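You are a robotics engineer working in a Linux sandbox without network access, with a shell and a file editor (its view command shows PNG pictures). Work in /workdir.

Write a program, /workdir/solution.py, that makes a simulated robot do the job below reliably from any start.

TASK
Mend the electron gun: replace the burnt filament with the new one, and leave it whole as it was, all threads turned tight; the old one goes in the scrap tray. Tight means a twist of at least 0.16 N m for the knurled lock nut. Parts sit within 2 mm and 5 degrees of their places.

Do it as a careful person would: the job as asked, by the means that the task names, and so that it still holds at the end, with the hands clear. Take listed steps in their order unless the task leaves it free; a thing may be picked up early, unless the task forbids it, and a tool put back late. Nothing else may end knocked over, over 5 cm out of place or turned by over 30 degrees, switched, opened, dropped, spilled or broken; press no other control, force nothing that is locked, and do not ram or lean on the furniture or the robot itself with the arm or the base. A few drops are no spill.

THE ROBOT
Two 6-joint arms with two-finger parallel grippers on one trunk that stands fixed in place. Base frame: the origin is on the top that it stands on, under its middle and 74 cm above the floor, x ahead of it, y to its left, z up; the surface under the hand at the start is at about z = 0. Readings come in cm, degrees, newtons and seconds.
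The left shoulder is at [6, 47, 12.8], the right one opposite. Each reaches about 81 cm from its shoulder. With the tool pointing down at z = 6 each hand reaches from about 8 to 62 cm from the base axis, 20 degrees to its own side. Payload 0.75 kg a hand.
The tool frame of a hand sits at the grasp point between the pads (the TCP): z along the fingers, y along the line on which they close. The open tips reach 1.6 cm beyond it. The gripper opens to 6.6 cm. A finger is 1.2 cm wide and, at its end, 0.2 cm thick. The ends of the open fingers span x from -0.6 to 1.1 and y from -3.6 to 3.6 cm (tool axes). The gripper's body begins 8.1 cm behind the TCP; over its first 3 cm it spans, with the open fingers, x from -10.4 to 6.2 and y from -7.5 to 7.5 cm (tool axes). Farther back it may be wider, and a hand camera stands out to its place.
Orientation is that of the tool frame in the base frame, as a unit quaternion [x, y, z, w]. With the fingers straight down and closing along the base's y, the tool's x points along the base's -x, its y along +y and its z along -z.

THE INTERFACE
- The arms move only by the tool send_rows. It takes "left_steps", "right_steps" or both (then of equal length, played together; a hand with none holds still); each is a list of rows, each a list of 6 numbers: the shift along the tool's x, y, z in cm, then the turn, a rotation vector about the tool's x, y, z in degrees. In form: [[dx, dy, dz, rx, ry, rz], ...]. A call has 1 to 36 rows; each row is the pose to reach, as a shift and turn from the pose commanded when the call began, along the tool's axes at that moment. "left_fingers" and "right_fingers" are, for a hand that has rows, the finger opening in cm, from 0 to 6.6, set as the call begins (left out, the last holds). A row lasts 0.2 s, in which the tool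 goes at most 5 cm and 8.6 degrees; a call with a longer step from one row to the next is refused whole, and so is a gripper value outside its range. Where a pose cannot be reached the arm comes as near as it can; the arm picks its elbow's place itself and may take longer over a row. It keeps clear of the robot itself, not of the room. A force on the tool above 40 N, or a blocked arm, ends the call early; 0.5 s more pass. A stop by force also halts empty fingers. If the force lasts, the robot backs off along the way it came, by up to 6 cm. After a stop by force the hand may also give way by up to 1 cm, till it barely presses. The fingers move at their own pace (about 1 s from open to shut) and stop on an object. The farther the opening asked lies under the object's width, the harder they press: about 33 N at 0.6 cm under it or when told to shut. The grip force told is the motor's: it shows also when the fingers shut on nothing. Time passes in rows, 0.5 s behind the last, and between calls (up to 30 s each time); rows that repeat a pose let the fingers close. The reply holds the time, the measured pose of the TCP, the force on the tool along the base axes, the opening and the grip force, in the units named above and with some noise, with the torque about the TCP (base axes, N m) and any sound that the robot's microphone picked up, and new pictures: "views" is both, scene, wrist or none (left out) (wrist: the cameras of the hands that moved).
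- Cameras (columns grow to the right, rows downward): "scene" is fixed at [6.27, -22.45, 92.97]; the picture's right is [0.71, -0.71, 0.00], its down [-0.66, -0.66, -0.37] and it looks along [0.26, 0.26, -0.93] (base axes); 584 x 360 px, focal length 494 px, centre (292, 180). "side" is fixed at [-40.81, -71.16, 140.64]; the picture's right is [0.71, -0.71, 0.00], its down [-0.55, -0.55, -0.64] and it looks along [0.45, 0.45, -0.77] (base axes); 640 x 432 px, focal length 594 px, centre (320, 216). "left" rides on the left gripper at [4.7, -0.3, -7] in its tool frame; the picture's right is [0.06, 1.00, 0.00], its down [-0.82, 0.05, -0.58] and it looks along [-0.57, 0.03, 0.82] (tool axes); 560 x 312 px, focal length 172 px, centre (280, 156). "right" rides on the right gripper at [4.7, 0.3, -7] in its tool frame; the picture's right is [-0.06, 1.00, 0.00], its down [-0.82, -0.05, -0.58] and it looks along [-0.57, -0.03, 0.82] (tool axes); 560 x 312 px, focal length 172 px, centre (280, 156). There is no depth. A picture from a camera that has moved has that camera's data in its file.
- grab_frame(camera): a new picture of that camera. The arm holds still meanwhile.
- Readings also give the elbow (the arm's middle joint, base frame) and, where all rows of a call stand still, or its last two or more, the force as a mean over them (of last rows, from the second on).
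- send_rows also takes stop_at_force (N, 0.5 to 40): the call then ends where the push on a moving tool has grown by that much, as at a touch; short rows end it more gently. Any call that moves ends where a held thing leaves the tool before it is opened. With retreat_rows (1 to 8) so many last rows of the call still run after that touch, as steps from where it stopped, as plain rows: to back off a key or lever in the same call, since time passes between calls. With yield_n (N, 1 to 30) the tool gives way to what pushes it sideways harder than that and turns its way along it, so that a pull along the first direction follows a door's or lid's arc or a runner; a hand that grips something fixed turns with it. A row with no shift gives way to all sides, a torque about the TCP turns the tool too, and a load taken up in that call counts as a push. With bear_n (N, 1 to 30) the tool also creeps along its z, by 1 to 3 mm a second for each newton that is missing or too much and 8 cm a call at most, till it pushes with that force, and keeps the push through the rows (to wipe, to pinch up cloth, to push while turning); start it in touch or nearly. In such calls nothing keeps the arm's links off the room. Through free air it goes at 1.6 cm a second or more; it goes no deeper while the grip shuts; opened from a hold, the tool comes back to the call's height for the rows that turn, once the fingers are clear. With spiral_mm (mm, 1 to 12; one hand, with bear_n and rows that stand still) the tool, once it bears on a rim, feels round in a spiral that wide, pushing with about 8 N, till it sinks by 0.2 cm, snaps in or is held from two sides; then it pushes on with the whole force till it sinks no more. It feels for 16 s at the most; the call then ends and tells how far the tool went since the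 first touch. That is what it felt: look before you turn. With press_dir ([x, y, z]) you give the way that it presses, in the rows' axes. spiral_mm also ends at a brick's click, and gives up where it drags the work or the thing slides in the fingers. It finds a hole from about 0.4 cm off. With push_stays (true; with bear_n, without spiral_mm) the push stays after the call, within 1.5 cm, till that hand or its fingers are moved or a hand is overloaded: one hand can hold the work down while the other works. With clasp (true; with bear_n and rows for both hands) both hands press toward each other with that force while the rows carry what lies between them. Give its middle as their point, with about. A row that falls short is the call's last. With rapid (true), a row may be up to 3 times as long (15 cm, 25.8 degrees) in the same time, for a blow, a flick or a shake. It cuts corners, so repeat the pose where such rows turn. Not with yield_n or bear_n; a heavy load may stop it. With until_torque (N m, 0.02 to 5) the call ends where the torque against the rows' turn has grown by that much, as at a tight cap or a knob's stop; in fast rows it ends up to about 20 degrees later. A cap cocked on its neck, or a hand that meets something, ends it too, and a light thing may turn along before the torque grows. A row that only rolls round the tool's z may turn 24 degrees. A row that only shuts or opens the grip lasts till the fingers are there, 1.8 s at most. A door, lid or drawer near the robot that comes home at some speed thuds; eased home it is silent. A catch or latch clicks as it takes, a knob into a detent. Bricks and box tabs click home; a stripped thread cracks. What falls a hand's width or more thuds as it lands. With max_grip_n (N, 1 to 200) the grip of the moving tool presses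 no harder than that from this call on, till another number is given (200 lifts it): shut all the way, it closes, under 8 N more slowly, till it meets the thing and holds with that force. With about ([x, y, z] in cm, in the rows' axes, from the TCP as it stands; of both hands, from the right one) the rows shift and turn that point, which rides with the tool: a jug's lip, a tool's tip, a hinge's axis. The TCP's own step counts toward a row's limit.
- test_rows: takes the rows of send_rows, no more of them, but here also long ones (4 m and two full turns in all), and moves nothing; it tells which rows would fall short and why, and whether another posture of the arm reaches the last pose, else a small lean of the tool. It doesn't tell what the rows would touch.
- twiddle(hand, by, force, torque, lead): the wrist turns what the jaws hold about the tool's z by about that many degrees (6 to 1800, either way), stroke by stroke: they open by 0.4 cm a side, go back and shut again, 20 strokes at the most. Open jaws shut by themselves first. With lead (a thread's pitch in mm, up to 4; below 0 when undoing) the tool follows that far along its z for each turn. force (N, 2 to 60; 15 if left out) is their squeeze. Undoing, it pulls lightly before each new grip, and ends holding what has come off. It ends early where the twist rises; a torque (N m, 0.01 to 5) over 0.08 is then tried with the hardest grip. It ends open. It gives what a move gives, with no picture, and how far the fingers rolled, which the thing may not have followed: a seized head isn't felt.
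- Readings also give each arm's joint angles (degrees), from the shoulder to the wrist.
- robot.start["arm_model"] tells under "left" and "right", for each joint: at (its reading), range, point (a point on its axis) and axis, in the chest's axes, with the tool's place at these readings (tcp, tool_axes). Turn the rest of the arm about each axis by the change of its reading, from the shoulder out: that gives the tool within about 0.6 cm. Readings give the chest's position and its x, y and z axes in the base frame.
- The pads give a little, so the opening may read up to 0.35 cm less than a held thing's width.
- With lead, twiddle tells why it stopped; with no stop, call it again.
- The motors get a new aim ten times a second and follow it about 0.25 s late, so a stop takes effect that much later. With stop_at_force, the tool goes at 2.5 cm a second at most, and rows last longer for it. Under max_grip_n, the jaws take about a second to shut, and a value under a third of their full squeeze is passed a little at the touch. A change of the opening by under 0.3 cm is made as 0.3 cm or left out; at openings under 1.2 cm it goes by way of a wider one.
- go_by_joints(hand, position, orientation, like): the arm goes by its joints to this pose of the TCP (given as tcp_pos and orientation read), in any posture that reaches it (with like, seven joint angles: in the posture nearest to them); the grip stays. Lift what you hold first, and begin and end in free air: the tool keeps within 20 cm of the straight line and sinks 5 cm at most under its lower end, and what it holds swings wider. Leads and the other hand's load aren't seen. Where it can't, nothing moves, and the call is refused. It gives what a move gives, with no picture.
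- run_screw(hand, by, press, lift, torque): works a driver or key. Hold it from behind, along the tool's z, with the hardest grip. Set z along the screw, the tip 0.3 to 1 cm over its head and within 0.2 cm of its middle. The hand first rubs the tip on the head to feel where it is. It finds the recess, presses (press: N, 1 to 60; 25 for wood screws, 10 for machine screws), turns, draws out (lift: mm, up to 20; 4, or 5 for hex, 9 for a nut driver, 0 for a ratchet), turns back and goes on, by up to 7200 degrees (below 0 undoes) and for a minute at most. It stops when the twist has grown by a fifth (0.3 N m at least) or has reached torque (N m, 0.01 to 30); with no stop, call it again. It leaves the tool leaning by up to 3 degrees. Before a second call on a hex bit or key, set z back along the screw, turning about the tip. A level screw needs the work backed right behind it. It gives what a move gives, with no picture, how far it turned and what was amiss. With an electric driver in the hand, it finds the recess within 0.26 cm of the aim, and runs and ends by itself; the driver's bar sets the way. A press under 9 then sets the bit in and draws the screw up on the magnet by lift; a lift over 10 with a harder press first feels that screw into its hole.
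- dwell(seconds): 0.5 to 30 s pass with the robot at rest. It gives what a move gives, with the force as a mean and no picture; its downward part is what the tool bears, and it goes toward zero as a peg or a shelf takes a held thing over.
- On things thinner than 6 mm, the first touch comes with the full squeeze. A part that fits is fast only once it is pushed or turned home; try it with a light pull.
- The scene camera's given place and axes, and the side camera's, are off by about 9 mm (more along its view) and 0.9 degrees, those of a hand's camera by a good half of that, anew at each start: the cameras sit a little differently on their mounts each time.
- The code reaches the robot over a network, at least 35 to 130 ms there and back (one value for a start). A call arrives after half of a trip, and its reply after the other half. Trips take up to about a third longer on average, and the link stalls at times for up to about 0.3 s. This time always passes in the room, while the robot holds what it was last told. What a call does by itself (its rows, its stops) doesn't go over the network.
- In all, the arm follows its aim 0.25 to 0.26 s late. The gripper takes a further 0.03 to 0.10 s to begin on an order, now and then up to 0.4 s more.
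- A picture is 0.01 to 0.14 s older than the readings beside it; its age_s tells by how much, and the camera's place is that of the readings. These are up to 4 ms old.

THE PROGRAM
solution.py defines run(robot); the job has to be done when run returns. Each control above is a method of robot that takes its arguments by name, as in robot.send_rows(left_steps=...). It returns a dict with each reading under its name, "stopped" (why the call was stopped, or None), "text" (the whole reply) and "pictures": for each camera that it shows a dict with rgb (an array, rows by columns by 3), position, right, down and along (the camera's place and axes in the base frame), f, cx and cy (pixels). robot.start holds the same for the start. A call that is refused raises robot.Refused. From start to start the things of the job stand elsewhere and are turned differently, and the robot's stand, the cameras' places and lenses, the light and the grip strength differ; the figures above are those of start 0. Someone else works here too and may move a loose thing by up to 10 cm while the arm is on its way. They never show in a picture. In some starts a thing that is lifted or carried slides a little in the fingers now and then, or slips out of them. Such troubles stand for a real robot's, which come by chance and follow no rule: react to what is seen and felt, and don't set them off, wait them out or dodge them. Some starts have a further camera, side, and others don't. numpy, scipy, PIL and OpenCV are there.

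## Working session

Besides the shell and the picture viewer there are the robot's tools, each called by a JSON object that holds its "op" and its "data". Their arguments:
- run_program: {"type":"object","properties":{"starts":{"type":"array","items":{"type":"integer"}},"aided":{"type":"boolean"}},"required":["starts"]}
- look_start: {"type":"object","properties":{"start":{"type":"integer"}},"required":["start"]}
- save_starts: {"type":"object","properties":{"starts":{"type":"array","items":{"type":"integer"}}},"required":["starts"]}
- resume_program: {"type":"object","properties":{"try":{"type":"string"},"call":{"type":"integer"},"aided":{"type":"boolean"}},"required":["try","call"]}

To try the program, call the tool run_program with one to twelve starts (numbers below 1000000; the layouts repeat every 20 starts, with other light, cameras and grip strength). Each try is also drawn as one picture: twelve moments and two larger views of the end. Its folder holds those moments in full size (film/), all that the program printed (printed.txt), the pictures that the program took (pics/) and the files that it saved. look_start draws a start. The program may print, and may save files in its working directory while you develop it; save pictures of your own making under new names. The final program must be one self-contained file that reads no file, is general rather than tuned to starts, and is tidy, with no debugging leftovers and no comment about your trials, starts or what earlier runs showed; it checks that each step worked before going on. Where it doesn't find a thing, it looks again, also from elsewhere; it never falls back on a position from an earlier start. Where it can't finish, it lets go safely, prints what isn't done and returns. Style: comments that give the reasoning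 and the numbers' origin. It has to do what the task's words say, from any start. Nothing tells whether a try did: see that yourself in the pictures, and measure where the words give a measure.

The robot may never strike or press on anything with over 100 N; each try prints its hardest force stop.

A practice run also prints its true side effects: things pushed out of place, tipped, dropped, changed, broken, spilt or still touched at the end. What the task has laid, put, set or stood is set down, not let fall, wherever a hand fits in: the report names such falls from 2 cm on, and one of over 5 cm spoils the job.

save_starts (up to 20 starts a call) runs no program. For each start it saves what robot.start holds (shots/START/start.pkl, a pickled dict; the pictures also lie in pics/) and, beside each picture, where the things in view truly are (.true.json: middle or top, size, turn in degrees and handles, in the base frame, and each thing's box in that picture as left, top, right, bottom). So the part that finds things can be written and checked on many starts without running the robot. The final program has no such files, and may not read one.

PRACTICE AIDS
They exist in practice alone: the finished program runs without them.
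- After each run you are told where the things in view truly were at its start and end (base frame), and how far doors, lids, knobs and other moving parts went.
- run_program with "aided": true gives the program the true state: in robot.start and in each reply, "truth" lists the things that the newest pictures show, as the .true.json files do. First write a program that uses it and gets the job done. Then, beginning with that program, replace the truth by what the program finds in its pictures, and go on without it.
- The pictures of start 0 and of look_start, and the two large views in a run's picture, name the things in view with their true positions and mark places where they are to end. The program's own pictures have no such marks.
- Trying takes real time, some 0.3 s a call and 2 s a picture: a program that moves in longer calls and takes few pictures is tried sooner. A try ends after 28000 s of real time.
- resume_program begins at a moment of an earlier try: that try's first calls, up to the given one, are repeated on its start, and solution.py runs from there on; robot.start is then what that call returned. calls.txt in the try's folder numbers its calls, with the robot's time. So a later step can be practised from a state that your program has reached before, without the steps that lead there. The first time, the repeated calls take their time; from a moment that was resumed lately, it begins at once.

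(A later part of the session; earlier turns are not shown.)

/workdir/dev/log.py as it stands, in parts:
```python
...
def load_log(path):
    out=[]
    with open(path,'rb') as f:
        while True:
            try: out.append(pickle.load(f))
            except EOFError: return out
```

```bash
cd /workdir && cat dev/f_calib.py dev/g_room.py dev/log.py dev/y_dbg.py dev/trace.py dev/mont.py dev/replay.py dev/tags.py dev/holdcheck.py; cat /tmp/xc.py; echo ----; cat /tmp/x1.py
```

```text
# ------------------------------------------------------------------ the gun as a calibration target

SCREWS = np.array([[-3.8, -5.2], [-3.8, 5.2], [3.8, 5.2], [3.8, -5.2]])   # on the gun's plate
SCREW_Z, SCREW_RADIUS = 1.2, 0.48
CAP_TOP = 10.32


class Survey:
    """Fits the gun's place, the joints' offsets and the cameras' mounts to the plate's screws."""

    # Spread of an arm's unknowns: six joint offsets (degrees), the mount's shift (cm) and turn,
    # and the shoulder's shift.
    SPREAD = np.array([2.0] * 6 + [0.4] * 3 + [0.5] * 3 + [0.5] * 3)

    def __init__(self, xy):
        self.xy, self.yaw = np.array(xy[:2], float), 0.0
        self.sights = []        # (view, which screws, their pixels)
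        self.caps = []          # (view, pixel of the middle of the dust cap's upper rim)
        self.cap = np.zeros(2)  # how far the cap sits off the gun's axis
        self.touches = []       # (arm, joint readings) with the fingertips on the cap

    def screws(self):
        return at(self.xy, 0) + np.c_[SCREWS, [SCREW_Z] * 4] @ turn(UP * self.yaw).T

    def candidates(self, view):
        """The bright spots that are as large as a screw's head, and where they lie."""
        spots = bright_spots(view)
        points = view.on_level(spots[:, :2], SCREW_Z)
        slant = np.abs(view.ray(spots[:, :2])[:, 2]) / (view.ray(spots[:, :2]) @ view.axes[:, 2])
        size = np.sqrt(spots[:, 2] / np.pi / slant) / view.scale(points) / SCREW_RADIUS
        good = (size > 0.75) & (size < 1.45) & (np.linalg.norm(points[:, :2] - self.xy, axis=1) < 13)
        return spots[good, :2], points[good, :2]

    def recognise(self, view):
        """Match the screws in a picture whose camera may still be 2 cm and 6 degrees off."""
        pixels, points = self.candidates(view)
        first, best = not self.sights, None
        for count in (4, 3):
            for spots in itertools.permutations(range(len(points)), count):
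                for which in itertools.combinations(range(4), count):
                    seen, model = points[list(spots)] @ [1, 1j], SCREWS[list(which)] @ [1, 1j]
                    a, b = seen - seen.mean(), model - model.mean()
                    spin = np.vdot(b, a) / np.vdot(b, b)
                    middle = seen.mean() - spin * model.mean()
                    yaw = np.angle(spin, deg=True)
                    # The plate looks the same after half a turn: keep to one of the two.
                    if abs(wrap(yaw - self.yaw)) > (90 if first else 15) or not 0.8 < abs(spin) < 1.25:
                        continue
                    off, miss = abs(middle - self.xy @ [1, 1j]), np.abs(a - spin * b).max()
                    cost = miss + 0.05 * off + 0.3 * (4 - count)
                    if miss < 0.55 and off < 4.5 and (best is None or cost < best[0]):
                        best = cost, np.array(which), pixels[list(spots)], middle, yaw
        if best is None:
            return False
        if first:
            self.xy, self.yaw = np.array([best[3].real, best[3].imag]), best[4]
        self.sights.append((view, best[1], best[2]))
        return True

    def match(self, view, gate):
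        """Take the screws that lie within `gate` cm of where they are expected."""
        pixels, points = self.candidates(view)
        if len(points) == 0:
            return False
        apart = np.linalg.norm(self.screws()[:, None, :2] - points, axis=2)
        which = np.flatnonzero(apart.min(1) < gate)
        if len(which):
            self.sights.append((view, which, pixels[apart.argmin(1)[which]]))
        return len(which) > 0

    def match_cap(self, view):
        """The cap stands at the height of the work, so it pins the fit down where that matters."""
        start = Fit(at(self.xy + self.cap, DUST_CAP.seat))
        if view.shows(start.place(DUST_CAP.points)).mean() > 0.6:
            fit = DUST_CAP.fit([view], start, [0.5, 0.5, 0.1, 0, 0, 0, 0.3], guess=DUST_CAP.slide(view, start, 0.6))
            if fit.support > 0.5:
                self.caps.append((view, view.project(fit.place(UP * DUST_CAP.face))))

    def fit(self):
        """Solve for all unknowns; returns each screw sighting's miss in pixels."""
        arms = list(dict.fromkeys(view.arm for view, _, _ in self.sights))
        views = set(sight[0] for sight in self.sights + self.caps)

        def misses(x):
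            self.xy, self.yaw, self.cap = x[:2].copy(), x[2], x[3:5].copy()
            for arm, own in zip(arms, x[5:].reshape(-1, 15)):
                arm.offset, arm.mount_error, arm.base = np.split(own.copy(), [6, 12])
            for view in views:
                view.update()
            screws, cap = self.screws(), at(self.xy + self.cap, DUST_CAP.seat + DUST_CAP.face)
            out = [(view.project(screws[which]) - pixels).ravel() / 0.2 for view, which, pixels in self.sights]
            out += [(view.project(cap) - pixel) / 0.2 for view, pixel in self.caps]
            for arm, q in self.touches:
                p, R = arm.fk(q + arm.offset)
                out.append([(p[2] + TIP * R[2, 2] - CAP_TOP) / 0.02])
            return np.concatenate(out + [self.cap / 0.08, (x[5:].reshape(-1, 15) / self.SPREAD).ravel()])

        x = np.concatenate([self.xy, [self.yaw], self.cap] + [np.r_[a.offset, a.mount_error, a.base] for a in arms])
        x = least_squares(misses, x, loss="soft_l1", f_scale=2.0, max_nfev=25, ftol=1e-4).x
        count = sum(len(which) for _, which, _ in self.sights)
        return 0.2 * np.linalg.norm(misses(x)[:2 * count].reshape(-1, 2), axis=1)


def find_dust_cap(view):
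    """The red cap: a red patch of its size with dark mat round it, unlike those on the leaflet."""
    grey, best = view.rgb.min(2).astype(np.float32), None
    for pixels in patches(ndimage.binary_opening(colour_mask(view, "red")), 25):
        point = view.on_level(pixels.mean(0), CAP_TOP - 0.6)
        radius = np.sqrt(len(pixels) / np.pi) / view.scale(point)
        if not 1.7 < radius < 3.3 or np.linalg.norm(point[:2]) > 60:
            continue
        around = np.linspace(0, 2 * np.pi, 48, endpoint=False)
        ring = view.project(at(point, 0) + 9.5 * np.c_[np.cos(around), np.sin(around), 0 * around])
        paper = np.mean(view.sample(ring[None], grey)) / view.rgb[pixels[:, 1], pixels[:, 0], 0].mean()
        if best is None or paper < best[0]:
            best = paper, point[:2]
    return None if best is None else best[1]



# ------------------------------------------------------------------ the bench

PLATE_TOP, TRAY_FLOOR, TRAY_RIM = 1.0, 0.4, 2.6
GUN_RADIUS = 2.9        # of the ribbed insulator


class Room:
    """Where a hand has room: clear of the gun, of the camera's pole and of the leaflet."""

    CORNER = np.array([-20, -60])   # of a map with cells of 1 cm

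    def __init__(self, scene, gun):
        self.gun, self.top = gun, CAP_TOP
        seen = find_dust_cap(scene)
        if seen is not None and np.linalg.norm(seen - gun) < 5:
            scene.place = scene.place + at(gun - seen, 0)
        cells = np.dstack([*np.indices((110, 120)), np.zeros((110, 120))]) + at(self.CORNER, 0)
        paper = scene.sample(scene.project(cells), colour_mask(scene, "bright").astype(np.uint8))
        # Close the print, then drop all that is smaller than 9 cm. The bare table counts as paper.
        paper = cv2.morphologyEx(paper, cv2.MORPH_CLOSE, np.ones((3, 3)))
        paper = cv2.morphologyEx(paper, cv2.MORPH_OPEN, np.ones((9, 9))) > 0
        self.to_paper = ndimage.distance_transform_edt(~paper) - ndimage.distance_transform_edt(paper)

    def from_paper(self, points):
        cells = (np.atleast_2d(points)[:, :2] - self.CORNER).T
        return ndimage.map_coordinates(self.to_paper, cells, order=1, mode="nearest")

    def from_gun(self, points):
        return np.linalg.norm(np.asarray(points)[..., :2] - self.gun, axis=-1)

    def crowding(self, p, R, opening):
        """By how much the hand comes nearer than 1 cm to anything tall (sum of squares)."""
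        # The fingers are wedges; the body's outline is rounded off at its corners.
        hand = [(x * (0.6 + 0.12 * h), y * (opening / 2 + 0.2 + 0.37 * h), TIP - h)
                for h in (0, 2, 4, 6) for x in (-1, 1) for y in (-1, 1)]
        hand += [(x, side * y, -8.1) for x, y in ((6.2, 3), (2.5, 7.5), (-4, 7.5), (-10.4, 4)) for side in (-1, 0, 1)]
        points = p + np.array(hand) @ R.T
        z = points[:, 2]
        gaps = [np.maximum(self.from_gun(points) - GUN_RADIUS, z - self.top + 0.5),
                np.linalg.norm(points[:, :2], axis=1) - np.where(z < 4, 5.5, 2.0),
                self.from_paper(points) + 0.3 * z]      # the leaflet leans back by 20 degrees
        return np.sum(np.maximum(1 - np.array(gaps), 0) ** 2)

    def sightings(self, view, part):
        """The places where a patch of the part's colour and size shows, the likeliest first."""
        z, found = part.foot + part.face, []
        mask = colour_mask(view, part.colour)
        if part.colour in ("bright", "brown"):
            mask = ndimage.binary_opening(ndimage.binary_closing(mask), iterations=2)
        for pixels in patches(mask, 15):
            points = view.on_level(pixels, z)[:, :2].astype(np.float32)
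            xy, radius = cv2.minEnclosingCircle(points)
            size, roundness = radius / part.radius, cv2.contourArea(cv2.convexHull(points)) / (np.pi * radius ** 2)
            if (0.65 < size < 1.6 and roundness > 0.45 and self.from_paper(xy)[0] > -3
                    and self.from_gun(xy) > GUN_RADIUS + 0.5 and 6 < np.linalg.norm(xy) < 60):
                found.append((abs(np.log(size / 1.05)) + 1 - roundness, xy))
        return [np.array(xy) for _, xy in sorted(found)]


def clutter(views, points):
    """The share of the points at which no picture shows bare mat (of those that show at all)."""
    shown, bare = np.zeros((2, len(points)), bool)
    for view in views:
        high, low = view.smooth.max(2), view.smooth.min(2)
        thing = (colour_mask(view, "bright") | (high - low > 0.25 * high + 12)).astype(np.uint8)
        shows = view.shows(points)
        shown |= shows
        bare |= shows & (view.sample(view.project(points)[None], thing)[0] == 0)
    return np.sum(shown & ~bare) / max(shown.sum(), 1)


def find_tray(view):
    """The middle of the yellow tray (12 by 8.5 cm), or of as much of it as shows."""
    best = None
    for pixels in patches(ndimage.binary_closing(colour_mask(view, "brass"), iterations=2), 150):
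        xy, sides, _ = cv2.minAreaRect(view.on_level(pixels, TRAY_RIM - 0.5)[:, :2].astype(np.float32))
        misfit = abs(max(sides) - 12) + abs(min(sides) - 8.5)
        if misfit < 7 and max(sides) > 7.5 and np.linalg.norm(xy) < 65 and (best is None or misfit < best[0]):
            best = misfit, np.array(xy)
    return None if best is None else best[1]


def locate(part, views, xy, floors, tilts, reach):
    """The part's pose near xy: tries each height and, in six directions, each tilt."""
    fits = []
    for z, tilt in itertools.product(floors, tilts):
        for way in circle(6 if tilt else 1):
            R = turn(way * tilt)
            start = Fit(at(xy, z + part.face) - R @ UP * part.face, R)
            start = part.plain.slide(views[-1], start, reach)
            fits.append(part.plain.fit(views, start, [0.5, 0.5, 0.5, 12, 12, 0, 0.3]))
    return max(fits, key=lambda fit: fit.support)


def has_colour(part, views, fit):
    ring = fit.place(circle(24) * 0.85 * part.radius + UP * part.face)
    shares = [view.sample(view.project(ring)[None], colour_mask(view, part.colour).astype(np.uint8)).mean()
              for view in views]
    return max(shares) > 0.4
import pickle, time as _time
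class Logged:
    def __init__(s, robot):
        s._r=robot; s.start=robot.start; s.Refused=robot.Refused; s.f=open('log.pkl','wb'); s.g=open('snap.pkl','wb'); s.n=0; s.tag=''; s.truth={}
        pickle.dump(('start',{},robot.start,''),s.f); s.f.flush()
    def __getattr__(s,name):
        fn=getattr(s._r,name)
        def call(**kw):
            pickle.dump((s.n,s.snap()),s.g); s.g.flush()
            rep=fn(**kw); s.n+=1
            if name=='grab_frame': s.truth={t['name']:t for t in rep.get('truth',[])}
            pickle.dump((name,kw,rep,s.tag),s.f); s.f.flush()
            return rep
        return call
def load_log(path):
    out=[]
    with open(path,'rb') as f:
        while True:
            try: out.append(pickle.load(f))
            except EOFError: return out

ROBOT=[None]; _old_init=Job.__init__
def _init(s,robot): ROBOT[0]=robot; ROBOT.append(s); _old_init(s,robot)
Job.__init__=_init
def _f(a):
    if isinstance(a,(float,np.floating)): return '%.2f'%a
    if isinstance(a,np.ndarray): return '['+' '.join('%.2f'%v for v in a.ravel())+']'
    return str(a)
_NF=open('notes.txt','w')
def note(*a):
    print('%d:'%ROBOT[0].n,*map(_f,a),file=_NF,flush=True)
    if a[0]=='calib':
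        j=ROBOT[1]; pickle.dump(dict(xy=j.survey.xy,yaw=j.survey.yaw,arms={A.side:(A.offset,A.mount_error,A.base) for A in(j.left,j.right)}),open('state.pkl','wb'))
def tag(t): ROBOT[0].tag=t
def T(job,part):
    out=['%s %s y%s t%s;'%(t['name'].split()[-1],t['centre'],t.get('yaw'),t.get('tilt')) for t in ROBOT[0].truth.values() if t['name'].split()[-1] in('cap','nut','collar','spacer','filament') and abs(t['centre'][2])>4]
    if out: note('  T',*out)

def _snap():
    if len(ROBOT)<2 or not hasattr(ROBOT[1],'mounted'): return None
    j=ROBOT[1]; d={k:v for k,v in j.__dict__.items() if k not in('robot','survey')}
    import io; b=io.BytesIO(); P=pickle.Pickler(b)
    def pid(o):
        if isinstance(o,Part): return ('part',o.name)
        if isinstance(o,Logged): return ('robot',)
        if isinstance(o,(Arm,Room,Fit)): return None
    names={id(v):k for k,v in globals().items() if isinstance(v,Shape)}
    def enc(o):
        if id(o) in names: return ('$g',names[id(o)])
        if isinstance(o,Arm): return ('$a',o.side)
        if isinstance(o,Fit): return ('$f',o.__dict__)
        if isinstance(o,Room): return ('$r',{k:(v.astype('f2') if k=='to_paper' else enc(v)) for k,v in o.__dict__.items()})
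        if isinstance(o,dict): return ('$d',[(enc(k),enc(v)) for k,v in o.items()])
        if isinstance(o,(list,set,tuple)): return ('$'+type(o).__name__,[enc(v) for v in o])
        return ('$',o)
    return dict(job=enc(d),arms={A.side:{k:v for k,v in A.__dict__.items() if k not in('robot','reply')} for A in(j.left,j.right)},sv=j.survey and (j.survey.xy,j.survey.yaw))
Logged.snap=staticmethod(_snap)
def resume(robot,run,n):
    snaps=load_log(f'/workdir/runs/{run}/snap.pkl'); st=[s for k,s in snaps if k==n][0]
    now=robot.start; robot.start=pickle.load(open(f'/workdir/runs/{run}/log.pkl','rb'))[2]
    j=Job(robot); robot.n=n
    for A in (j.left,j.right): A.__dict__.update(st['arms'][A.side])
    def dec(o):
        t,v=o
        if t=='$g': return globals()[v]
        if t=='$a': return getattr(j,v)
        if t=='$f': f=Fit.__new__(Fit); f.__dict__.update(v); return f
        if t=='$r': r=Room.__new__(Room); r.__dict__.update({k:(x.astype(float) if k=='to_paper' else dec(x)) for k,x in v.items()}); return r
        if t=='$d': return {dec(k):dec(x) for k,x in v}
        if t=='$': return v
        return dict(list=list,set=set,tuple=tuple)[t[1:]](dec(x) for x in v)
    j.__dict__.update(dec(st['job'])); j.survey=Survey(st['sv'][0]); j.survey.yaw=st['sv'][1]
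    return j
import sys; sys.path.insert(0,'/workdir/dev')
from replay import *
S=load_solution(); np=S.np
def trace(run,side,a,b):
    log=load_log(f'/workdir/runs/{run}/log.pkl'); arm=S.Arm(Fake(log[0][2]),side); aim=arm.q.copy(); q0=None
    for k,(n,kw,rep,t) in enumerate(log[:b+1]):
        if n=='send_rows' and side+'_steps' in kw:
            p,R=arm.fk(aim); r=np.array(kw[side+'_steps'][-1]); g=aim.copy()
            for r in np.array(kw[side+'_steps']): g=arm.ik(p+R@r[:3],R@S.turn(r[3:]),g)
            aim=g; arm.take(rep)
            if k>=a:
                if q0 is None: q0=arm.q.copy(); print(q0)
                print(k,len(kw[side+'_steps']),'dq',arm.q-q0,'lead',aim-arm.q,'dp',arm.pose[0]-arm.fk(q0)[0],arm.force)
import sys,glob
from PIL import Image, ImageDraw
def mont(files,out,cols=3,scale=1,crop=None,rot=0,labels=None):
    ims=[]
    for k,f in enumerate(files):
        i=Image.open(f).convert('RGB') if isinstance(f,str) else Image.fromarray(f)
        if crop: i=i.crop(crop)
        if rot: i=i.rotate(rot,expand=True)
        if scale!=1: i=i.resize((int(i.width*scale),int(i.height*scale)),Image.BICUBIC)
        ImageDraw.Draw(i).text((2,2),labels[k] if labels else (f.split('/')[-1] if isinstance(f,str) else str(k)),fill=(0,255,0))
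        ims.append(i)
    w=max(i.width for i in ims);h=max(i.height for i in ims)
    W=Image.new('RGB',(w*min(cols,len(ims)),h*((len(ims)+cols-1)//cols)))
    for j,i in enumerate(ims): W.paste(i,((j%cols)*w,(j//cols)*h))
    W.save(out)
def plot(series,out='/tmp/m.png',w=1200,h=130,names=None):
    import numpy as np
    W=Image.new('RGB',(w,h*len(series)),'white'); d=ImageDraw.Draw(W)
    for k,s in enumerate(series):
        s=np.array(s,float); s=s[:,None] if s.ndim==1 else s; lo,hi=np.nanmin(s),np.nanmax(s)+1e-9
        for c,col in zip(s.T,('blue','red','green','orange','black','purple')):
            pts=[(40+i*(w-50)/max(1,len(c)-1),k*h+8+(hi-v)/(hi-lo)*(h-16)) for i,v in enumerate(c)]
            d.line(pts,fill=col)
            for x,y in pts: d.ellipse((x-1.5,y-1.5,x+1.5,y+1.5),fill=col)
        d.text((0,k*h+2),'%.2f'%hi,fill='black'); d.text((0,k*h+h-14),'%.2f'%lo,fill='black'); d.line((0,k*h,w,k*h),fill='grey')
        if names: d.text((0,k*h+h/2),names[k],fill='black')
    W.save(out)
import sys,glob,types; sys.path.insert(0,'/workdir/dev')
from log import *
def load_solution(extra=''):
    m=types.ModuleType('sol'); src=''.join(open(f).read() for f in sorted(glob.glob('/workdir/dev/[a-k]_*.py')))
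    exec(compile(src+extra,'sol','exec'),m.__dict__); m.np.set_printoptions(suppress=True,linewidth=200,precision=2); return m
class Fake:
    def __init__(s,start): s.start=start
def views_of(S,run,pat='',root=None,cal=None):
    import re
    log=load_log(f'/workdir/runs/{run}/log.pkl'); st=pickle.load(open(f'/workdir/runs/{cal or run}/state.pkl','rb'))
    start=pickle.load(open('/workdir/runs/'+(root or st.get('root',run))+'/log.pkl','rb'))[2]
    arms={s:S.Arm(Fake(start),s) for s in('left','right')}
    if 'offset' in st: arms['right'].offset=st['offset']; arms['right'].mount_error=st['mount_error']
    for s,(o,m,*b) in st.get('arms',{}).items(): arms[s].offset=o; arms[s].mount_error=m; arms[s].base=b[0] if b else arms[s].base
    out=[]
    for n,kw,rep,t in log:
        for a in arms.values():
            if a.side+'_tcp_pos' in rep and a.side+'_joint angles' in rep: a.take(rep)
        if n=='grab_frame' and kw['camera'] in arms and re.search(pat,t):
            v=S.HandView(rep['pictures'][kw['camera']],arms[kw['camera']]); v.tag=t; v.truth=rep.get('truth'); out.append(v)
    return out
def draw(S,v,items,half=65,k=4,centre=None):
    import cv2,numpy as np
    c=(v.project(items[0][1].p+S.UP) if centre is None else np.array(centre)).round().astype(int)
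    M=np.array([[k,0,-k*(c[0]-half)],[0,k,-k*(c[1]-half)]],float)
    im=cv2.warpAffine(np.clip(v.rgb,0,255).astype("u1"),M,(2*half*k,2*half*k),flags=cv2.INTER_CUBIC)
    for (shape,fit),col in zip(items,[(0,255,0),(255,0,255),(0,128,255),(255,255,0)]*9):
        P=shape.outline(v,fit)[1] if hasattr(shape,'outline') else v.project(fit.place(shape))
        for p in P: cv2.circle(im,tuple((((p-c+half)*k)*16).round().astype(int).tolist()),14,col,-1,cv2.LINE_AA,4)
    return im
import sys;sys.path.insert(0,'/workdir/dev');from mont import *; from log import *
def tagged(run,pat):
    import re
    return [(t,rep['pictures'][kw['camera']]['rgb']) for n,kw,rep,t in load_log(f'/workdir/runs/{run}/log.pkl') if n=='grab_frame' and re.search(pat,t)]
if __name__=='__main__':
    T=tagged(sys.argv[1],sys.argv[2]); crop=eval(sys.argv[3]) if len(sys.argv)>3 else (180,20,380,240)
    mont([x[1] for x in T],'/tmp/m.png',int(sys.argv[4]) if len(sys.argv)>4 else 4,float(sys.argv[5]) if len(sys.argv)>5 else 2,crop,labels=[x[0] for x in T])
import sys; sys.path.insert(0,'/workdir/dev')
from replay import *
S=load_solution(); np=S.np
def snaps(run): return dict(load_log(f'/workdir/runs/{run}/snap.pkl'))
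def getv(snap,key): return [v for k,v in snap['job'][1] if k[1]==key][0]
def held(snap):
    h=getv(snap,'held')
    if h[0]=='$': return None
    f=S.Fit([0,0,0]); f.__dict__.update(h[1][2][1]); return h[1][0][1],getattr(S,h[1][1][1]),f
def frames(run,pat):
    import re
    log=load_log(f'/workdir/runs/{run}/log.pkl'); sn=snaps(run); arms={s:S.Arm(Fake(log[0][2]),s) for s in('left','right')}
    for k,(n,kw,rep,t) in enumerate(log):
        if n=='grab_frame' and kw['camera'] in arms and re.search(pat,t) and sn.get(k):
            a=arms[kw['camera']]; a.__dict__.update(sn[k]['arms'][a.side]); v=S.HandView(rep['pictures'][a.side],a); v.tag=t; v.k=k
            v.truth={t['name']:t for t in rep.get('truth',[]) if 'centre' in t}; v.snap=sn[k]; v.held=held(sn[k]); v.gun=sn[k]['sv'][0]; v.yaw=sn[k]['sv'][1]
            v.gun0=[np.array(t['centre'][:2]) for t in log[0][2].get('truth',[]) if t['name']=='knurled lock nut']
            yield v
MID={'new filament':.7,'burnt filament':.7,'dust cap':1.05,'lock nut':.9,'grid cap':1.25,'centring collar':.75}
if __name__=='__main__':
  for run in sys.argv[2:]:
    for v in frames(run,sys.argv[1]):
        _,part,h=v.held; f=h.carried(v.tcp,v.tool); t=[t for n,t in v.truth.items() if part.name in n]
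        if not t: continue
        t=t[0]; true=S.at(v.gun,0)+S.turn(S.UP*v.yaw)@(np.array(t['centre'])-S.at(v.gun0[0],0))
        print(run[4:],v.k,v.tag,'err(tool)',(f.place(S.UP*MID[part.name])-true)@v.tool,'tilt %.1f/%s yaw %.1f/%s'%(f.tilt,t.get('tilt'),f.yaw,t.get('yaw')),'sw %.2f su %.2f'%(h.swell,h.support))
def tools(robot,arm):
    def odd(): return [l for l in arm.reply['text'].split('\n') if not l.startswith(('left','right','chest','t:'))]
    def yaw():
        r=robot.grab_frame(camera='right'); return [(t['name'][:4],t['centre'][2],t['yaw']) for t in r['truth'] if t['name'] in('knurled lock nut','grid cap')]
    def ramp(step,n,lim):
        out=[]
        for k in range(n):
            arm.send([arm.aim+np.eye(6)[5]*step]*2); out.append((arm.q[5],arm.torque[2]))
            if odd(): note(odd())
            if abs(arm.torque[2])>lim: break
        note('ramp',step,'%.1f..%.1f'%(out[0][0],out[-1][0]),*('%.0f'%(100*o[1]) for o in out)); note(arm.width,yaw())
    return odd,yaw,ramp
----
def tools(robot,arm):
    def odd(): return [l for l in arm.reply['text'].split('\n') if not l.startswith(('left','right','chest','t:'))]
    def yaw():
        r=robot.grab_frame(camera='right'); return [(t['name'][:4],t['centre'][2],t['yaw']) for t in r['truth'] if t['name'] in('knurled lock nut','grid cap')]
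    def ramp(step,n,lim):
        out=[]
        for k in range(n):
            arm.send([arm.aim+np.eye(6)[5]*step]*2); out.append((arm.q[5],arm.torque[2]))
            if odd(): note(odd())
            if abs(arm.torque[2])>lim: break
        note('ramp',step,'%.1f..%.1f'%(out[0][0],out[-1][0]),*('%.0f'%(100*o[1]) for o in out)); note(arm.width,yaw())
    return odd,yaw,ramp
def run(robot):
    robot=Logged(robot); now=robot.start; robot.start=load_log('/workdir/runs/018_start1/log.pkl')[0][2]
    j=Job(robot); arm=j.right; arm.__dict__.update(dict(load_log('/workdir/runs/019_start1/snap.pkl'))[937]['arms']['right']); odd,yaw,ramp=tools(robot,arm)
    arm.relax(); arm.fingers(OPEN); arm.roll(300,step=20); arm.fingers(0)
    ramp(3,90,2.5); ramp(-2,40,2)
    arm.fingers(OPEN); arm.move(arm.pose[0]+UP*6)
```

{"op": "resume_program", "data": {"try": "019_start1", "call": 937, "aided": true}}

```text
start 1: the program crashed; ended at 1506 s after 21 calls; force stops 0; side effects: eg ring is still touched; picture: runs/021_start1/film.png
truly, at the start (base frame, cm): new filament middle [32.3, -2.4, 1.5], turned -5.0 degrees; dust cap middle [23.0, -0.5, 9.3], turned -90.0 degrees; knurled lock nut middle [23.0, -0.5, 7.3], turned -90.0 degrees; scrap top [36.0, 22.6, 0.4], turned -84.0 degrees; leaflet middle [53.5, -10.6, 13.3], turned -84.0 degrees; filament holder middle [23.1, 17.3, 0.8], turned -82.0 degrees; scrap tray middle [36.0, 22.6, 1.3], turned -84.0 degrees
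truly, at the end (base frame, cm): new filament middle [23.0, -0.5, 7.9], turned 86.0 degrees; grid cap middle [23.0, -0.5, 8.5], turned 78.0 degrees; dust cap middle [21.6, -13.5, 1.1], turned -90.0 degrees; knurled lock nut middle [23.0, -0.5, 7.2], turned 27.0 degrees; burnt filament middle [36.5, 22.1, 1.9], turned -88.0 degrees; scrap top [36.0, 22.6, 0.4], turned -84.0 degrees; filament holder middle [23.1, 17.3, 0.8], turned -82.0 degrees; scrap tray middle [36.0, 22.6, 1.3], turned -84.0 degrees; leaflet middle [53.5, -10.6, 13.3], turned -84.0 degrees; curing box door middle [45.7, 73.9, 25.2], turned to 0.0 degrees (shut 0.0, open 110.0); curing box middle [35.1, 77.0, 24.5], turned 90.0 degrees
truly, parts that move: curing box door turns from 0 (shut) to 110 (open) degrees: 0 at the start, 0 to 0 on the way, 0 at the end
Traceback (most recent call last):
  File "solution.py", line 1387, in run
    ramp(3,90,2.5); ramp(-2,40,2)
    ~~~~^^^^^^^^^^
  File "solution.py", line 1378, in ramp
    arm.send([arm.aim+np.eye(6)[5]*step]*2); out.append((arm.q[5],arm.torque[2]))
    ~~~~~~~~^^^^^^^^^^^^^^^^^^^^^^^^^^^^^^^
  File "solution.py", line 155, in send
    raise Dropped(f"the part left the {self.side} hand")
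<run_path>.Dropped: the part left the right hand
```

```bash
cd /workdir && cat runs/021_start1/notes.txt; cat runs/021_start1/printed.txt | head; python3 - <<'E'
import sys; sys.path.insert(0,'dev')
from log import *
L=load_log('runs/021_start1/log.pkl')
for n,kw,rep,t in L[1:]:
    print(n,rep['right_joint angles'][6],rep['right_ft_torque'],rep['right_width'],rep['right_tcp_pos'],rep['right_force'],rep['stopped'])
print(L[-1][2]['text'][:600])
E
tail -5 runs/019_start1/notes.txt | cut -c1-700
```

```text
Traceback (most recent call last):
  File "solution.py", line 1387, in run
    ramp(3,90,2.5); ramp(-2,40,2)
    ~~~~^^^^^^^^^^
  File "solution.py", line 1378, in ramp
    arm.send([arm.aim+np.eye(6)[5]*step]*2); out.append((arm.q[5],arm.torque[2]))
send_rows 174.7 [0.31, 0.32, 0.13] 5.17 [22.81, -0.27, 8.71] [-1.5, -6.9, -4.6] None
send_rows 174.8 [-0.05, 0.07, 0.09] 6.58 [22.82, -0.35, 8.76] [-0.6, -3.0, -2.5] None
send_rows -124.6 [-0.01, -0.06, -0.1] 6.58 [22.84, -0.29, 8.83] [2.7, 5.8, 0.3] None
send_rows -124.9 [-0.47, -0.12, -0.18] 5.19 [22.92, -0.39, 8.83] [2.3, 5.7, 1.1] None
send_rows -123.6 [0.3, 0.12, 0.72] 5.19 [22.94, -0.39, 8.84] [3.3, 0.9, -0.4] None
send_rows -120.4 [0.36, 0.11, 0.6] 5.21 [22.93, -0.39, 8.84] [-0.1, -5.8, -0.6] None
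send_rows -117.7 [-0.14, 0.02, 0.71] 5.22 [22.92, -0.4, 8.84] [2.7, 3.0, 2.2] None
send_rows -114.5 [0.38, -0.02, 0.59] 5.24 [22.96, -0.38, 8.84] [-0.8, -5.7, -0.2] None
send_rows -111.3 [0.42, -0.03, 0.6] 5.25 [23.07, -0.4, 8.84] [0.1, -3.7, 0.8] None
send_rows -108.4 [0.38, 0.0, 0.65] 5.26 [23.16, -0.39, 8.87] [-0.4, -6.7, -0.1] None
send_rows -104.4 [-0.03, -0.15, 0.14] 5.17 [23.34, -0.46, 8.85] [-1.4, -5.3, -0.6] None
send_rows -101.6 [0.27, -0.03, 0.19] 5.12 [23.46, -0.52, 8.87] [1.8, -5.0, -0.2] None
send_rows -98.8 [0.14, 0.02, 0.3] 5.05 [23.57, -0.61, 8.84] [3.3, -0.8, 1.8] None
send_rows -95.9 [0.25, -0.19, 0.39] 5.03 [23.68, -0.66, 8.89] [2.1, -5.7, 0.0] None
send_rows -93.0 [0.26, -0.2, 0.48] 5.01 [23.8, -0.7, 8.86] [1.5, -5.9, 0.6] None
send_rows -89.6 [0.02, 0.09, 0.25] 4.83 [24.03, -0.82, 8.88] [2.4, -6.4, 0.5] None
send_rows -85.9 [-0.17, 0.13, -0.15] 4.35 [24.39, -1.11, 8.88] [5.1, -2.2, 2.7] None
send_rows -83.7 [0.08, -0.18, 0.08] 4.24 [24.45, -1.24, 8.87] [2.9, -7.2, 0.1] None
send_rows -80.4 [-0.33, -0.08, 0.17] 4.09 [24.54, -1.38, 8.87] [3.7, -5.9, 2.3] None
send_rows -77.1 [0.05, -0.04, 0.05] 1.0 [25.26, -1.97, 9.09] [5.7, -10.5, 8.4] None
send_rows -76.6 [-0.08, -0.09, -0.09] 0.0 [25.38, -2.07, 9.14] [-0.6, -0.3, 0.0] stopped in row 1 (right hand): the held thing left the tool; the commanded pose is now the measured one
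t: 1505.7
left_tcp_pos: [21.34, 38.81, 25.14]
left_orientation: [0.02, 1.0, -0.001, -0.003]
left_force: [-0.2, 0.8, -0.3]
left_ft_torque: [-0.02, -0.04, 0.02]
left_width: 3.54
left_grip_force: 0.2
left_joint angles: [27.8, -34.7, 0.0, 116.5, 0.3, 98.5, 25.5]
left_elbow: [-4.81, 52.71, 40.9]
right_tcp_pos: [25.38, -2.07, 9.14]
right_orientation: [0.949, -0.314, 0.0, 0.017]
right_force: [-0.6, -0.3, 0.0]
right_ft_torque: [-0.08, -0.09, -0.09]
right_width: 0.0
right_grip_force: 26.4
right_joint angles: [66.8, 30.5, 0.0, 72.1, -0.2, 79.4, -76.6]
right_elbow: [14.0, -28.29, 35.6]
right joints allow
892: 5.17 [('grid cap', 8.5, 124.0), ('knurled l', 7.2, 74.0)]
937: ramp 1.00 151.8/0.5/0.33 152.8/0.5/0.31 153.9/0.4/0.40 154.8/0.5/0.36 155.9/0.4/0.34 156.9/0.4/0.38 157.6/0.7/0.28 158.8/0.5/0.29 159.7/0.6/0.32 160.6/0.7/0.34 161.5/0.8/0.33 162.6/0.7/0.40 163.7/0.6/0.36 164.6/0.7/0.30 165.5/0.8/0.34 166.5/0.8/0.39 167.5/0.8/0.35 168.5/0.8/0.35 169.5/0.8/0.45 170.5/0.8/0.40 171.4/0.9/0.35 172.6/0.7/0.46 173.5/0.8/0.40 174.3/1.0/0.38 174.6/1.7/0.28
938: 5.17 [('grid cap', 8.5, 84.0), ('knurled l', 7.2, 33.0)]
958: ramp -1.00 174.9/0.4/0.27 174.9/-0.6/-0.12 174.1/-0.8/-0.28 173.5/-1.2/-0.26 172.5/-1.2/-0.28 171.3/-1.0/-0.28 170.5/-1.2/-0.25 169.4/-1.1/-0.26 168.3/-1.0/-0.35 167.5/-1.2/-0.25 166.4/-1.1/-0.30 165.4/-1.1/-0.32 164.4/-1.1/-0.32 163.6/-1.3/-0.28 162.3/-1.0/-0.27 161.3/-1.0/-0.38 160.4/-1.1/-0.25 159.4/-1.1/-0.28 158.4/-1.1/-0.37 157.4/-1.1/-0.32
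959: 5.17 [('grid cap', 8.5, 99.0), ('knurled l', 7.2, 49.0)]
```

```bash
cd /workdir && cat runs/019_start1/notes.txt | cut -c1-420; echo; cat runs/020_start*/notes.txt | cut -c1-600; grep -n -i "tight\|lowered lock" runs/017_start0/printed.txt runs/018_start*/notes.txt | cut -c1-260 | head -40
```

```text
529: 0 [-0.01 0.20 8.56] 5.17 [0.20 0.20 0.40] 0.16 [('grid cap', 8.5, 112.0), ('knurled l', 7.6, -13.0)]
535: 1 [0.08 0.05 8.50] 5.17 [2.60 4.40 1.80] 0.10 [('grid cap', 8.5, 112.0), ('knurled l', 7.5, 76.0)]
541: 2 [0.06 0.10 8.43] 5.17 [0.70 -0.90 -1.00] 0.15 [('grid cap', 8.5, 112.0), ('knurled l', 7.5, 166.0)]
547: 3 [0.01 0.15 8.57] 5.19 [-1.90 -7.80 0.20] 0.12 [('grid cap', 8.5, 112.0), ('knurled l', 7.4, -104.0)]
553: 4 [0.02 0.11 8.52] 5.17 [-1.60 -10.20 0.40] 0.18 [('grid cap', 8.5, 112.0), ('knurled l', 7.3, -13.0)]
686: ramp 2.00 73.3/-0.0/0.13 75.3/-0.0/0.10 77.3/-0.0/0.12 79.0/0.3/0.11 81.1/0.2/0.10 83.1/0.2/0.09 85.1/0.2/0.11 87.0/0.3/0.09 89.0/0.3/0.13 90.9/0.4/0.12 93.1/0.2/0.18 95.2/0.1/0.14 97.4/-0.1/0.12 99.1/0.2/0.07 101.1/0.2/0.17 103.2/0.1/0.10 105.1/0.2/0.13 107.1/0.2/0.12 109.1/0.2/0.13 111.2/0.1/0.10 113.3/-0.0/0.12 115.2/0.1/0.14 117.2/0.1/0.15 119.2/0.1/0.12 121.0/0.3/0.14
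687: 5.17 [('grid cap', 8.5, 112.0), ('knurled l', 7.2, 86.0)]
717: ramp -0.50 119.2/-0.9/-0.11 118.7/-0.9/-0.16 118.1/-0.8/-0.19 117.7/-0.9/-0.16 117.2/-0.9/-0.17 116.7/-0.9/-0.14 116.1/-0.8/-0.15 115.8/-1.0/-0.17 114.9/-0.6/-0.13 114.6/-0.8/-0.12 114.2/-0.9/-0.12 113.9/-1.1/-0.15 112.8/-0.5/-0.15 112.8/-1.0/-0.08 112.3/-1.0/-0.14 111.6/-0.8/-0.11 110.9/-0.6/-0.09 110.6/-0.8/-0.15 110.3/-1.0/-0.15 109.3/-0.5/-0.14 109.0/-0.7/-0.17 108.4/-0.6/-0.15 108.0/-0.7/-0.18 107.6/-0.8/-0
718: 5.17 [('grid cap', 8.5, 112.0), ('knurled l', 7.2, 100.0)]
778: ramp 0.50 124.3/-0.0/0.11 124.8/-0.0/0.14 125.3/-0.0/0.11 125.7/0.1/0.12 126.2/0.1/0.14 126.7/0.1/0.14 127.3/-0.0/0.15 127.8/-0.0/0.12 128.3/-0.0/0.13 128.7/0.1/0.11 129.1/0.2/0.13 130.0/-0.2/0.14 130.4/-0.1/0.14 130.9/-0.1/0.13 131.3/-0.0/0.12 131.8/-0.0/0.12 132.2/0.1/0.12 132.8/-0.0/0.15 133.4/-0.1/0.14 133.8/-0.0/0.19 134.2/0.1/0.20 134.6/0.2/0.12 135.3/-0.0/0.16 135.7/0.1/0.16 135.8/0.5/0.14
779: 5.17 [('grid cap', 8.5, 112.0), ('knurled l', 7.2, 71.0)]
809: ramp -0.50 134.3/-1.0/-0.12 133.7/-0.9/-0.14 133.1/-0.8/-0.15 132.5/-0.7/-0.11 132.2/-0.9/-0.19 131.6/-0.8/-0.15 131.0/-0.7/-0.12 130.6/-0.8/-0.19 130.1/-0.8/-0.13 129.6/-0.8/-0.12 129.3/-1.0/-0.16 128.3/-0.5/-0.13 127.7/-0.4/-0.13 127.7/-0.9/-0.14 127.5/-1.2/-0.17 126.3/-0.5/-0.11 126.3/-1.0/-0.14 125.4/-0.6/-0.14 124.8/-0.5/-0.12 124.5/-0.7/-0.17 123.7/-0.4/-0.14 123.5/-0.7/-0.12 123.1/-0.8/-0.17 122.7/-0.9/-0
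810: 5.17 [('grid cap', 8.5, 112.0), ('knurled l', 7.2, 85.0)]
870: ramp 0.50 139.2/0.1/0.13 139.4/0.4/0.16 140.4/-0.1/0.11 141.0/-0.2/0.17 141.4/-0.1/0.14 141.8/-0.0/0.16 142.2/0.1/0.12 142.6/0.2/0.20 142.8/0.5/0.15 143.4/0.4/0.14 144.1/0.2/0.16 145.1/-0.3/0.10 145.1/0.2/0.12 145.3/0.5/0.14 145.8/0.5/0.21 146.3/0.5/0.27 146.8/0.5/0.25 147.4/0.4/0.29 148.0/0.3/0.28 148.1/0.7/0.16 148.8/0.5/0.25 149.3/0.5/0.28 150.2/0.1/0.29 150.3/0.5/0.19 150.8/0.5/0.27
871: 5.17 [('grid cap', 8.5, 107.0), ('knurled l', 7.2, 56.0)]
891: ramp -1.00 150.8/-0.5/-0.15 150.2/-0.9/-0.28 149.4/-1.1/-0.26 148.6/-1.3/-0.33 147.4/-1.1/-0.29 146.5/-1.2/-0.27 145.3/-1.0/-0.27 144.5/-1.2/-0.23 143.4/-1.1/-0.31 142.4/-1.1/-0.26 141.3/-1.0/-0.34 140.5/-1.2/-0.28 139.4/-1.1/-0.29 138.3/-1.0/-0.26 137.5/-1.2/-0.33 136.4/-1.1/-0.33 135.6/-1.3/-0.25 134.6/-1.3/-0.31 133.4/-1.1/-0.28 132.7/-1.4/-0.25
892: 5.17 [('grid cap', 8.5, 124.0), ('knurled l', 7.2, 74.0)]
937: ramp 1.00 151.8/0.5/0.33 152.8/0.5/0.31 153.9/0.4/0.40 154.8/0.5/0.36 155.9/0.4/0.34 156.9/0.4/0.38 157.6/0.7/0.28 158.8/0.5/0.29 159.7/0.6/0.32 160.6/0.7/0.34 161.5/0.8/0.33 162.6/0.7/0.40 163.7/0.6/0.36 164.6/0.7/0.30 165.5/0.8/0.34 166.5/0.8/0.39 167.5/0.8/0.35 168.5/0.8/0.35 169.5/0.8/0.45 170.5/0.8/0.40 171.4/0.9/0.35 172.6/0.7/0.46 173.5/0.8/0.40 174.3/1.0/0.38 174.6/1.7/0.28
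938: 5.17 [('grid cap', 8.5, 84.0), ('knurled l', 7.2, 33.0)]
958: ramp -1.00 174.9/0.4/0.27 174.9/-0.6/-0.12 174.1/-0.8/-0.28 173.5/-1.2/-0.26 172.5/-1.2/-0.28 171.3/-1.0/-0.28 170.5/-1.2/-0.25 169.4/-1.1/-0.26 168.3/-1.0/-0.35 167.5/-1.2/-0.25 166.4/-1.1/-0.30 165.4/-1.1/-0.32 164.4/-1.1/-0.32 163.6/-1.3/-0.28 162.3/-1.0/-0.27 161.3/-1.0/-0.38 160.4/-1.1/-0.25 159.4/-1.1/-0.28 158.4/-1.1/-0.37 157.4/-1.1/-0.32
959: 5.17 [('grid cap', 8.5, 99.0), ('knurled l', 7.2, 49.0)]

126: [('grid', 8.5, -90.0), ('knur', 7.3, -90.0)] 161.30
179: ramp -1 31.1..-18.3 -19 -13 -27 -39 -43 -43 -42 -41 -40 -43 -41 -40 -36 -13 -15 -15 -18 -17 -16 -14 -17 -14 -25 -21 -22 -21 -18 -14 -18 -19 -15 -15 -13 -12 -15 -12 -17 -13 -12 -17 -10 -13 -12 -12 -17 -14 -16 -12 -11 -17
180: 5.17 [('grid', 8.5, -90.0), ('knur', 7.3, -43.0)]
228: ramp 1 -18.2..28.2 13 17 13 14 17 14 15 10 12 12 13 13 13 16 12 13 16 14 15 12 20 21 20 24 27 23 28 25 14 14 15 12 11 11 13 13 15 17 40 44 40 40 42 42 42 39 43 58
229: 5.17 [('grid', 8.5, -90.0), ('knur', 7.3, -90.0)]
269: ramp -1 28.2..-10.3 11 -37 -40 -45 -46 -43 -45 -39 -41 -37 -41 -13 -14 -13 -13 -13 -14 -14 -10 -15 -26 -24 -25 -26 -22 -21 -14 -17 -16 -9 -12 -13 -14 -12 -14 -11 -17 -12 -14 -15
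270: 5.16 [('grid', 8.5, -90.0), ('knur', 7.3, -52.0)]
315: ramp 1 -10.3..32.3 15 19 10 10 15 16 14 17 15 19 14 12 15 21 21 20 21 24 24 28 10 15 14 19 12 12 16 19 14 31 39 41 39 41 40 42 42 40 36 61 86 84 89 86 94
316: 5.22 [('grid', 8.5, -90.0), ('knur', 7.3, -90.0)]
356: ramp -1 32.3..-5.4 54 2 -12 -19 -17 -32 -43 -41 -39 -39 -39 -41 -41 -37 -38 -38 -15 -15 -13 -13 -9 -17 -13 -11 -11 -26 -21 -22 -20 -18 -17 -16 -16 -13 -10 -8 -11 -14 -14 -11
357: 5.16 [('grid', 8.5, -90.0), ('knur', 7.3, -56.0)]
runs/017_start0/printed.txt:102:457: lowered lock nut [0.00 -0.03 0.01] True [0.02 0.15 1.11] [1.30 1.70 4.10]
runs/017_start0/printed.txt:106:474: lowered lock nut [0.03 -0.01 -0.01] True [-0.15 0.10 1.18] [1.90 5.30 10.40]
runs/017_start0/printed.txt:110:493: lowered lock nut [-0.02 0.01 0.02] True [0.01 0.01 0.34] [0.20 -1.90 5.40]
runs/017_start0/printed.txt:114:510: lowered lock nut [0.04 -0.01 -0.04] True [0.04 0.13 1.04] [2.80 4.10 11.60]
runs/017_start0/printed.txt:118:529: lowered lock nut [0.08 -0.05 0.23] True [-0.08 0.18 1.12] [1.40 2.10 4.40]
runs/017_start0/printed.txt:122:554: lowered lock nut [-0.02 -0.04 -0.02] True [0.08 0.20 -0.07] [1.00 2.90 7.70]
runs/017_start0/printed.txt:123:555: tighten 0 [0.10 -0.04 8.21] [-0.20 -1.90 0.80] 0.07
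runs/017_start0/printed.txt:124:560: tighten 1 [0.11 -0.12 8.28] [-1.80 -6.30 0.40] 0.06
runs/017_start0/printed.txt:125:565: tighten 2 [0.10 -0.04 8.44] [-1.10 -2.00 -0.30] 0.08
runs/017_start0/printed.txt:126:570: tighten 3 [0.10 -0.10 8.39] [-2.90 -6.50 -1.20] 0.08
runs/017_start0/printed.txt:127:575: tighten 4 [0.09 -0.13 8.42] [-2.40 -2.30 0.30] 0.07
runs/017_start0/printed.txt:128:580: tighten 5 [0.07 0.03 8.39] [1.80 5.10 -0.20] 0.08
runs/018_start1/notes.txt:105:521: lowered lock nut [-0.02 0.03 0.01] 2 True [0.03 -0.04 -0.15] [-1.70 -6.80 5.50]
runs/018_start1/notes.txt:107:522: tighten 0 [0.09 0.40 8.54] [1.50 1.70 -1.30] 0.18
runs/018_start1/notes.txt:108:527: tighten 1 [0.10 -0.33 8.64] [0.20 -1.80 7.90] 0.19
runs/018_start1/notes.txt:109:532: tighten 2 [0.08 0.32 8.82] [3.80 7.20 -1.00] 0.18
runs/018_start1/notes.txt:110:537: tighten 3 [0.11 -0.35 8.97] [1.60 -0.30 7.90] 0.19
runs/018_start1/notes.txt:111:542: tighten 4 [0.08 0.42 9.13] [5.00 14.10 -0.10] 0.14
runs/018_start1/notes.txt:112:547: tighten 5 [0.10 -0.23 9.16] [2.20 2.70 6.30] 0.19
runs/018_start1/notes.txt:113:552: tighten 6 [0.06 0.29 9.30] [5.00 15.30 0.00] 0.17
runs/018_start1/notes.txt:114:577: tighten 7 [0.10 -0.21 9.36] [-0.30 -6.60 1.00] 0.14
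```

```bash
cd /workdir && ls runs | tail -20; grep -h -A1 "lowered" runs/018_start*/notes.txt | grep -v '^--' | cut -c1-330 | head -70
```

```text
007_start0
007_start1
008_start0
009_start0
010_start0
011_start0
012_start0
013_start0
014_start0
015_start0
016_start0
017_start0
017_start1
018_start1
018_start2
018_start3
018_start6
019_start1
020_start1
021_start1
359: lowered new filament [-0.02 0.01 0.00] 3 True [0.13 -0.04 -0.06] [-2.80 -9.00 5.60]
359:        1.08/0.09/1.5 1.03/0.19/1.7 0.81/0.12/1.2 0.73/0.20/2.1 0.49/0.10/0.0 0.27/0.03/1.7 -0.06/-0.15/0.0 -0.06/-0.00/2.8 -0.06/0.15/6.2 -0.06/0.30/5.6
414: lowered centring collar [-0.03 -0.01 0.01] 1 True [-0.03 0.02 -0.01] [-2.90 -5.20 6.10]
414:        2.29/0.03/-0.4 2.12/0.01/-0.8 2.10/0.14/0.7 1.91/0.10/-1.3 1.88/0.22/0.9 1.76/0.25/1.4 1.35/-0.01/-0.3 1.30/0.09/-0.5 1.26/0.20/0.8 1.04/0.13/-0.4 0.95/0.19/1.1 0.90/0.29/1.9 0.68/0.22/1.0 0.56/0.25/0.5 0.32/0.16/-0.2 0.31/0.30/1.7 0.10/0.24/0.1 0.08/0.37/1.9 -0.00/0.44/1.8 -0.01/0.58/6.1
469: lowered grid cap [0.03 -0.01 0.00] 4 True [0.01 0.05 -0.03] [-1.40 -4.60 3.50]
469:        1.84/-0.25/-0.1 1.81/-0.13/2.2 1.77/-0.02/2.0 1.47/-0.18/0.1 1.44/-0.05/1.9 1.43/0.09/3.4 1.05/-0.15/-0.3 0.68/-0.36/-1.8 0.64/-0.25/-1.0 0.64/-0.10/-1.2 0.55/-0.04/1.7 0.21/-0.23/-1.9 0.20/-0.09/-1.2 0.15/0.00/0.4 -0.01/-0.01/-0.4 -0.02/0.13/1.9 -0.03/0.27/3.5
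521: lowered lock nut [-0.02 0.03 0.01] 2 True [0.03 -0.04 -0.15] [-1.70 -6.80 5.50]
521:        2.47/-0.06/0.1 2.35/-0.04/-0.9 2.34/0.10/0.1 1.96/-0.13/-0.7 1.76/-0.17/-1.6 1.76/-0.02/0.4 1.65/0.02/-1.6 1.55/0.06/0.9 1.47/0.14/2.4 1.20/0.02/-0.5 1.17/0.14/1.1 0.82/-0.07/-1.9 0.70/-0.04/-0.5 0.53/-0.06/-1.9 0.48/0.05/0.1 0.29/0.00/-1.6 0.25/0.12/0.5 0.03/0.04/1.0 -0.02/0.15/1.1 -0.14/0.17/5.3 -0.15/0.31/5.5
343: lowered new filament [0.01 0.02 0.01] 4 True [-0.07 -0.09 -0.13] [4.40 5.80 11.00]
343:        1.00/-0.12/1.0 0.80/-0.17/1.9 0.51/-0.32/-1.5 0.49/-0.18/0.6 0.32/-0.20/1.5 0.29/-0.08/3.2 0.13/-0.09/2.8 0.07/-0.01/3.2 -0.12/-0.04/4.0 -0.12/0.11/5.7 -0.14/0.24/3.3 -0.13/0.40/6.1 -0.13/0.55/11.0
356: lowered new filament [-0.03 0.01 0.00] 2 True [-0.04 -0.02 0.80] [-0.80 -2.70 5.90]
356:        0.82/-0.03/2.1 0.81/0.12/2.7 0.80/0.25/5.9
369: lowered new filament [0.00 -0.01 0.00] 1 True [0.07 -0.10 0.67] [-0.60 -3.00 6.40]
369:        1.10/-0.08/1.2 1.10/0.07/1.4 0.78/-0.10/1.2 0.78/0.05/3.6 0.77/0.19/2.7 0.67/0.23/1.7 0.67/0.38/6.4
387: lowered new filament [0.01 0.02 0.00] 8 True [0.04 0.06 0.79] [-1.40 -5.00 3.50]
387:        1.11/0.16/1.9 0.88/0.08/-0.2 0.84/0.19/2.3 0.80/0.30/0.3 0.79/0.44/3.5
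404: lowered new filament [-0.02 -0.12 0.00] 8 True [0.02 -0.09 0.82] [-0.80 -1.30 6.60]
404:        0.98/0.06/2.9 0.90/0.14/3.2 0.82/0.21/2.6 0.82/0.36/6.6
426: lowered new filament [-0.03 -0.02 0.00] 8 True [0.14 -0.11 0.02] [-0.30 -1.70 7.20]
426:        0.84/-0.18/1.5 0.78/-0.09/3.1 0.76/0.04/2.0 0.74/0.17/3.8 0.30/-0.12/0.6 0.23/-0.04/1.7 0.02/-0.09/1.4 0.02/0.06/5.5 0.02/0.21/7.2
475: lowered centring collar [-0.02 0.00 0.01] 1 True [-0.07 -0.01 0.10] [-1.30 -2.80 5.10]
475:        1.91/-0.14/0.2 1.90/-0.00/1.5 1.65/-0.10/0.3 1.63/0.03/2.6 1.48/0.03/0.2 1.40/0.10/0.6 1.24/0.09/2.1 0.77/-0.23/-1.4 0.76/-0.09/0.5 0.75/0.05/2.9 0.39/-0.17/-0.1 0.26/-0.14/1.1 0.25/-0.00/1.0 0.10/0.00/-0.4 0.10/0.14/3.6 0.10/0.30/5.1
529: lowered grid cap [0.01 0.03 0.00] 5 True [-0.02 0.03 0.06] [0.70 3.00 7.50]
529:        1.87/-0.16/-0.8 1.79/-0.09/0.4 1.78/0.05/2.0 1.52/-0.06/-0.5 1.40/-0.02/0.6 1.09/-0.18/-1.4 1.09/-0.03/0.6 0.79/-0.19/-2.6 0.54/-0.29/-1.6 0.51/-0.16/0.3 0.44/-0.09/-0.4 0.33/-0.04/-1.2 0.30/0.08/1.1 0.23/0.16/0.2 0.07/0.14/2.2 0.07/0.29/2.5 0.06/0.43/7.5
```

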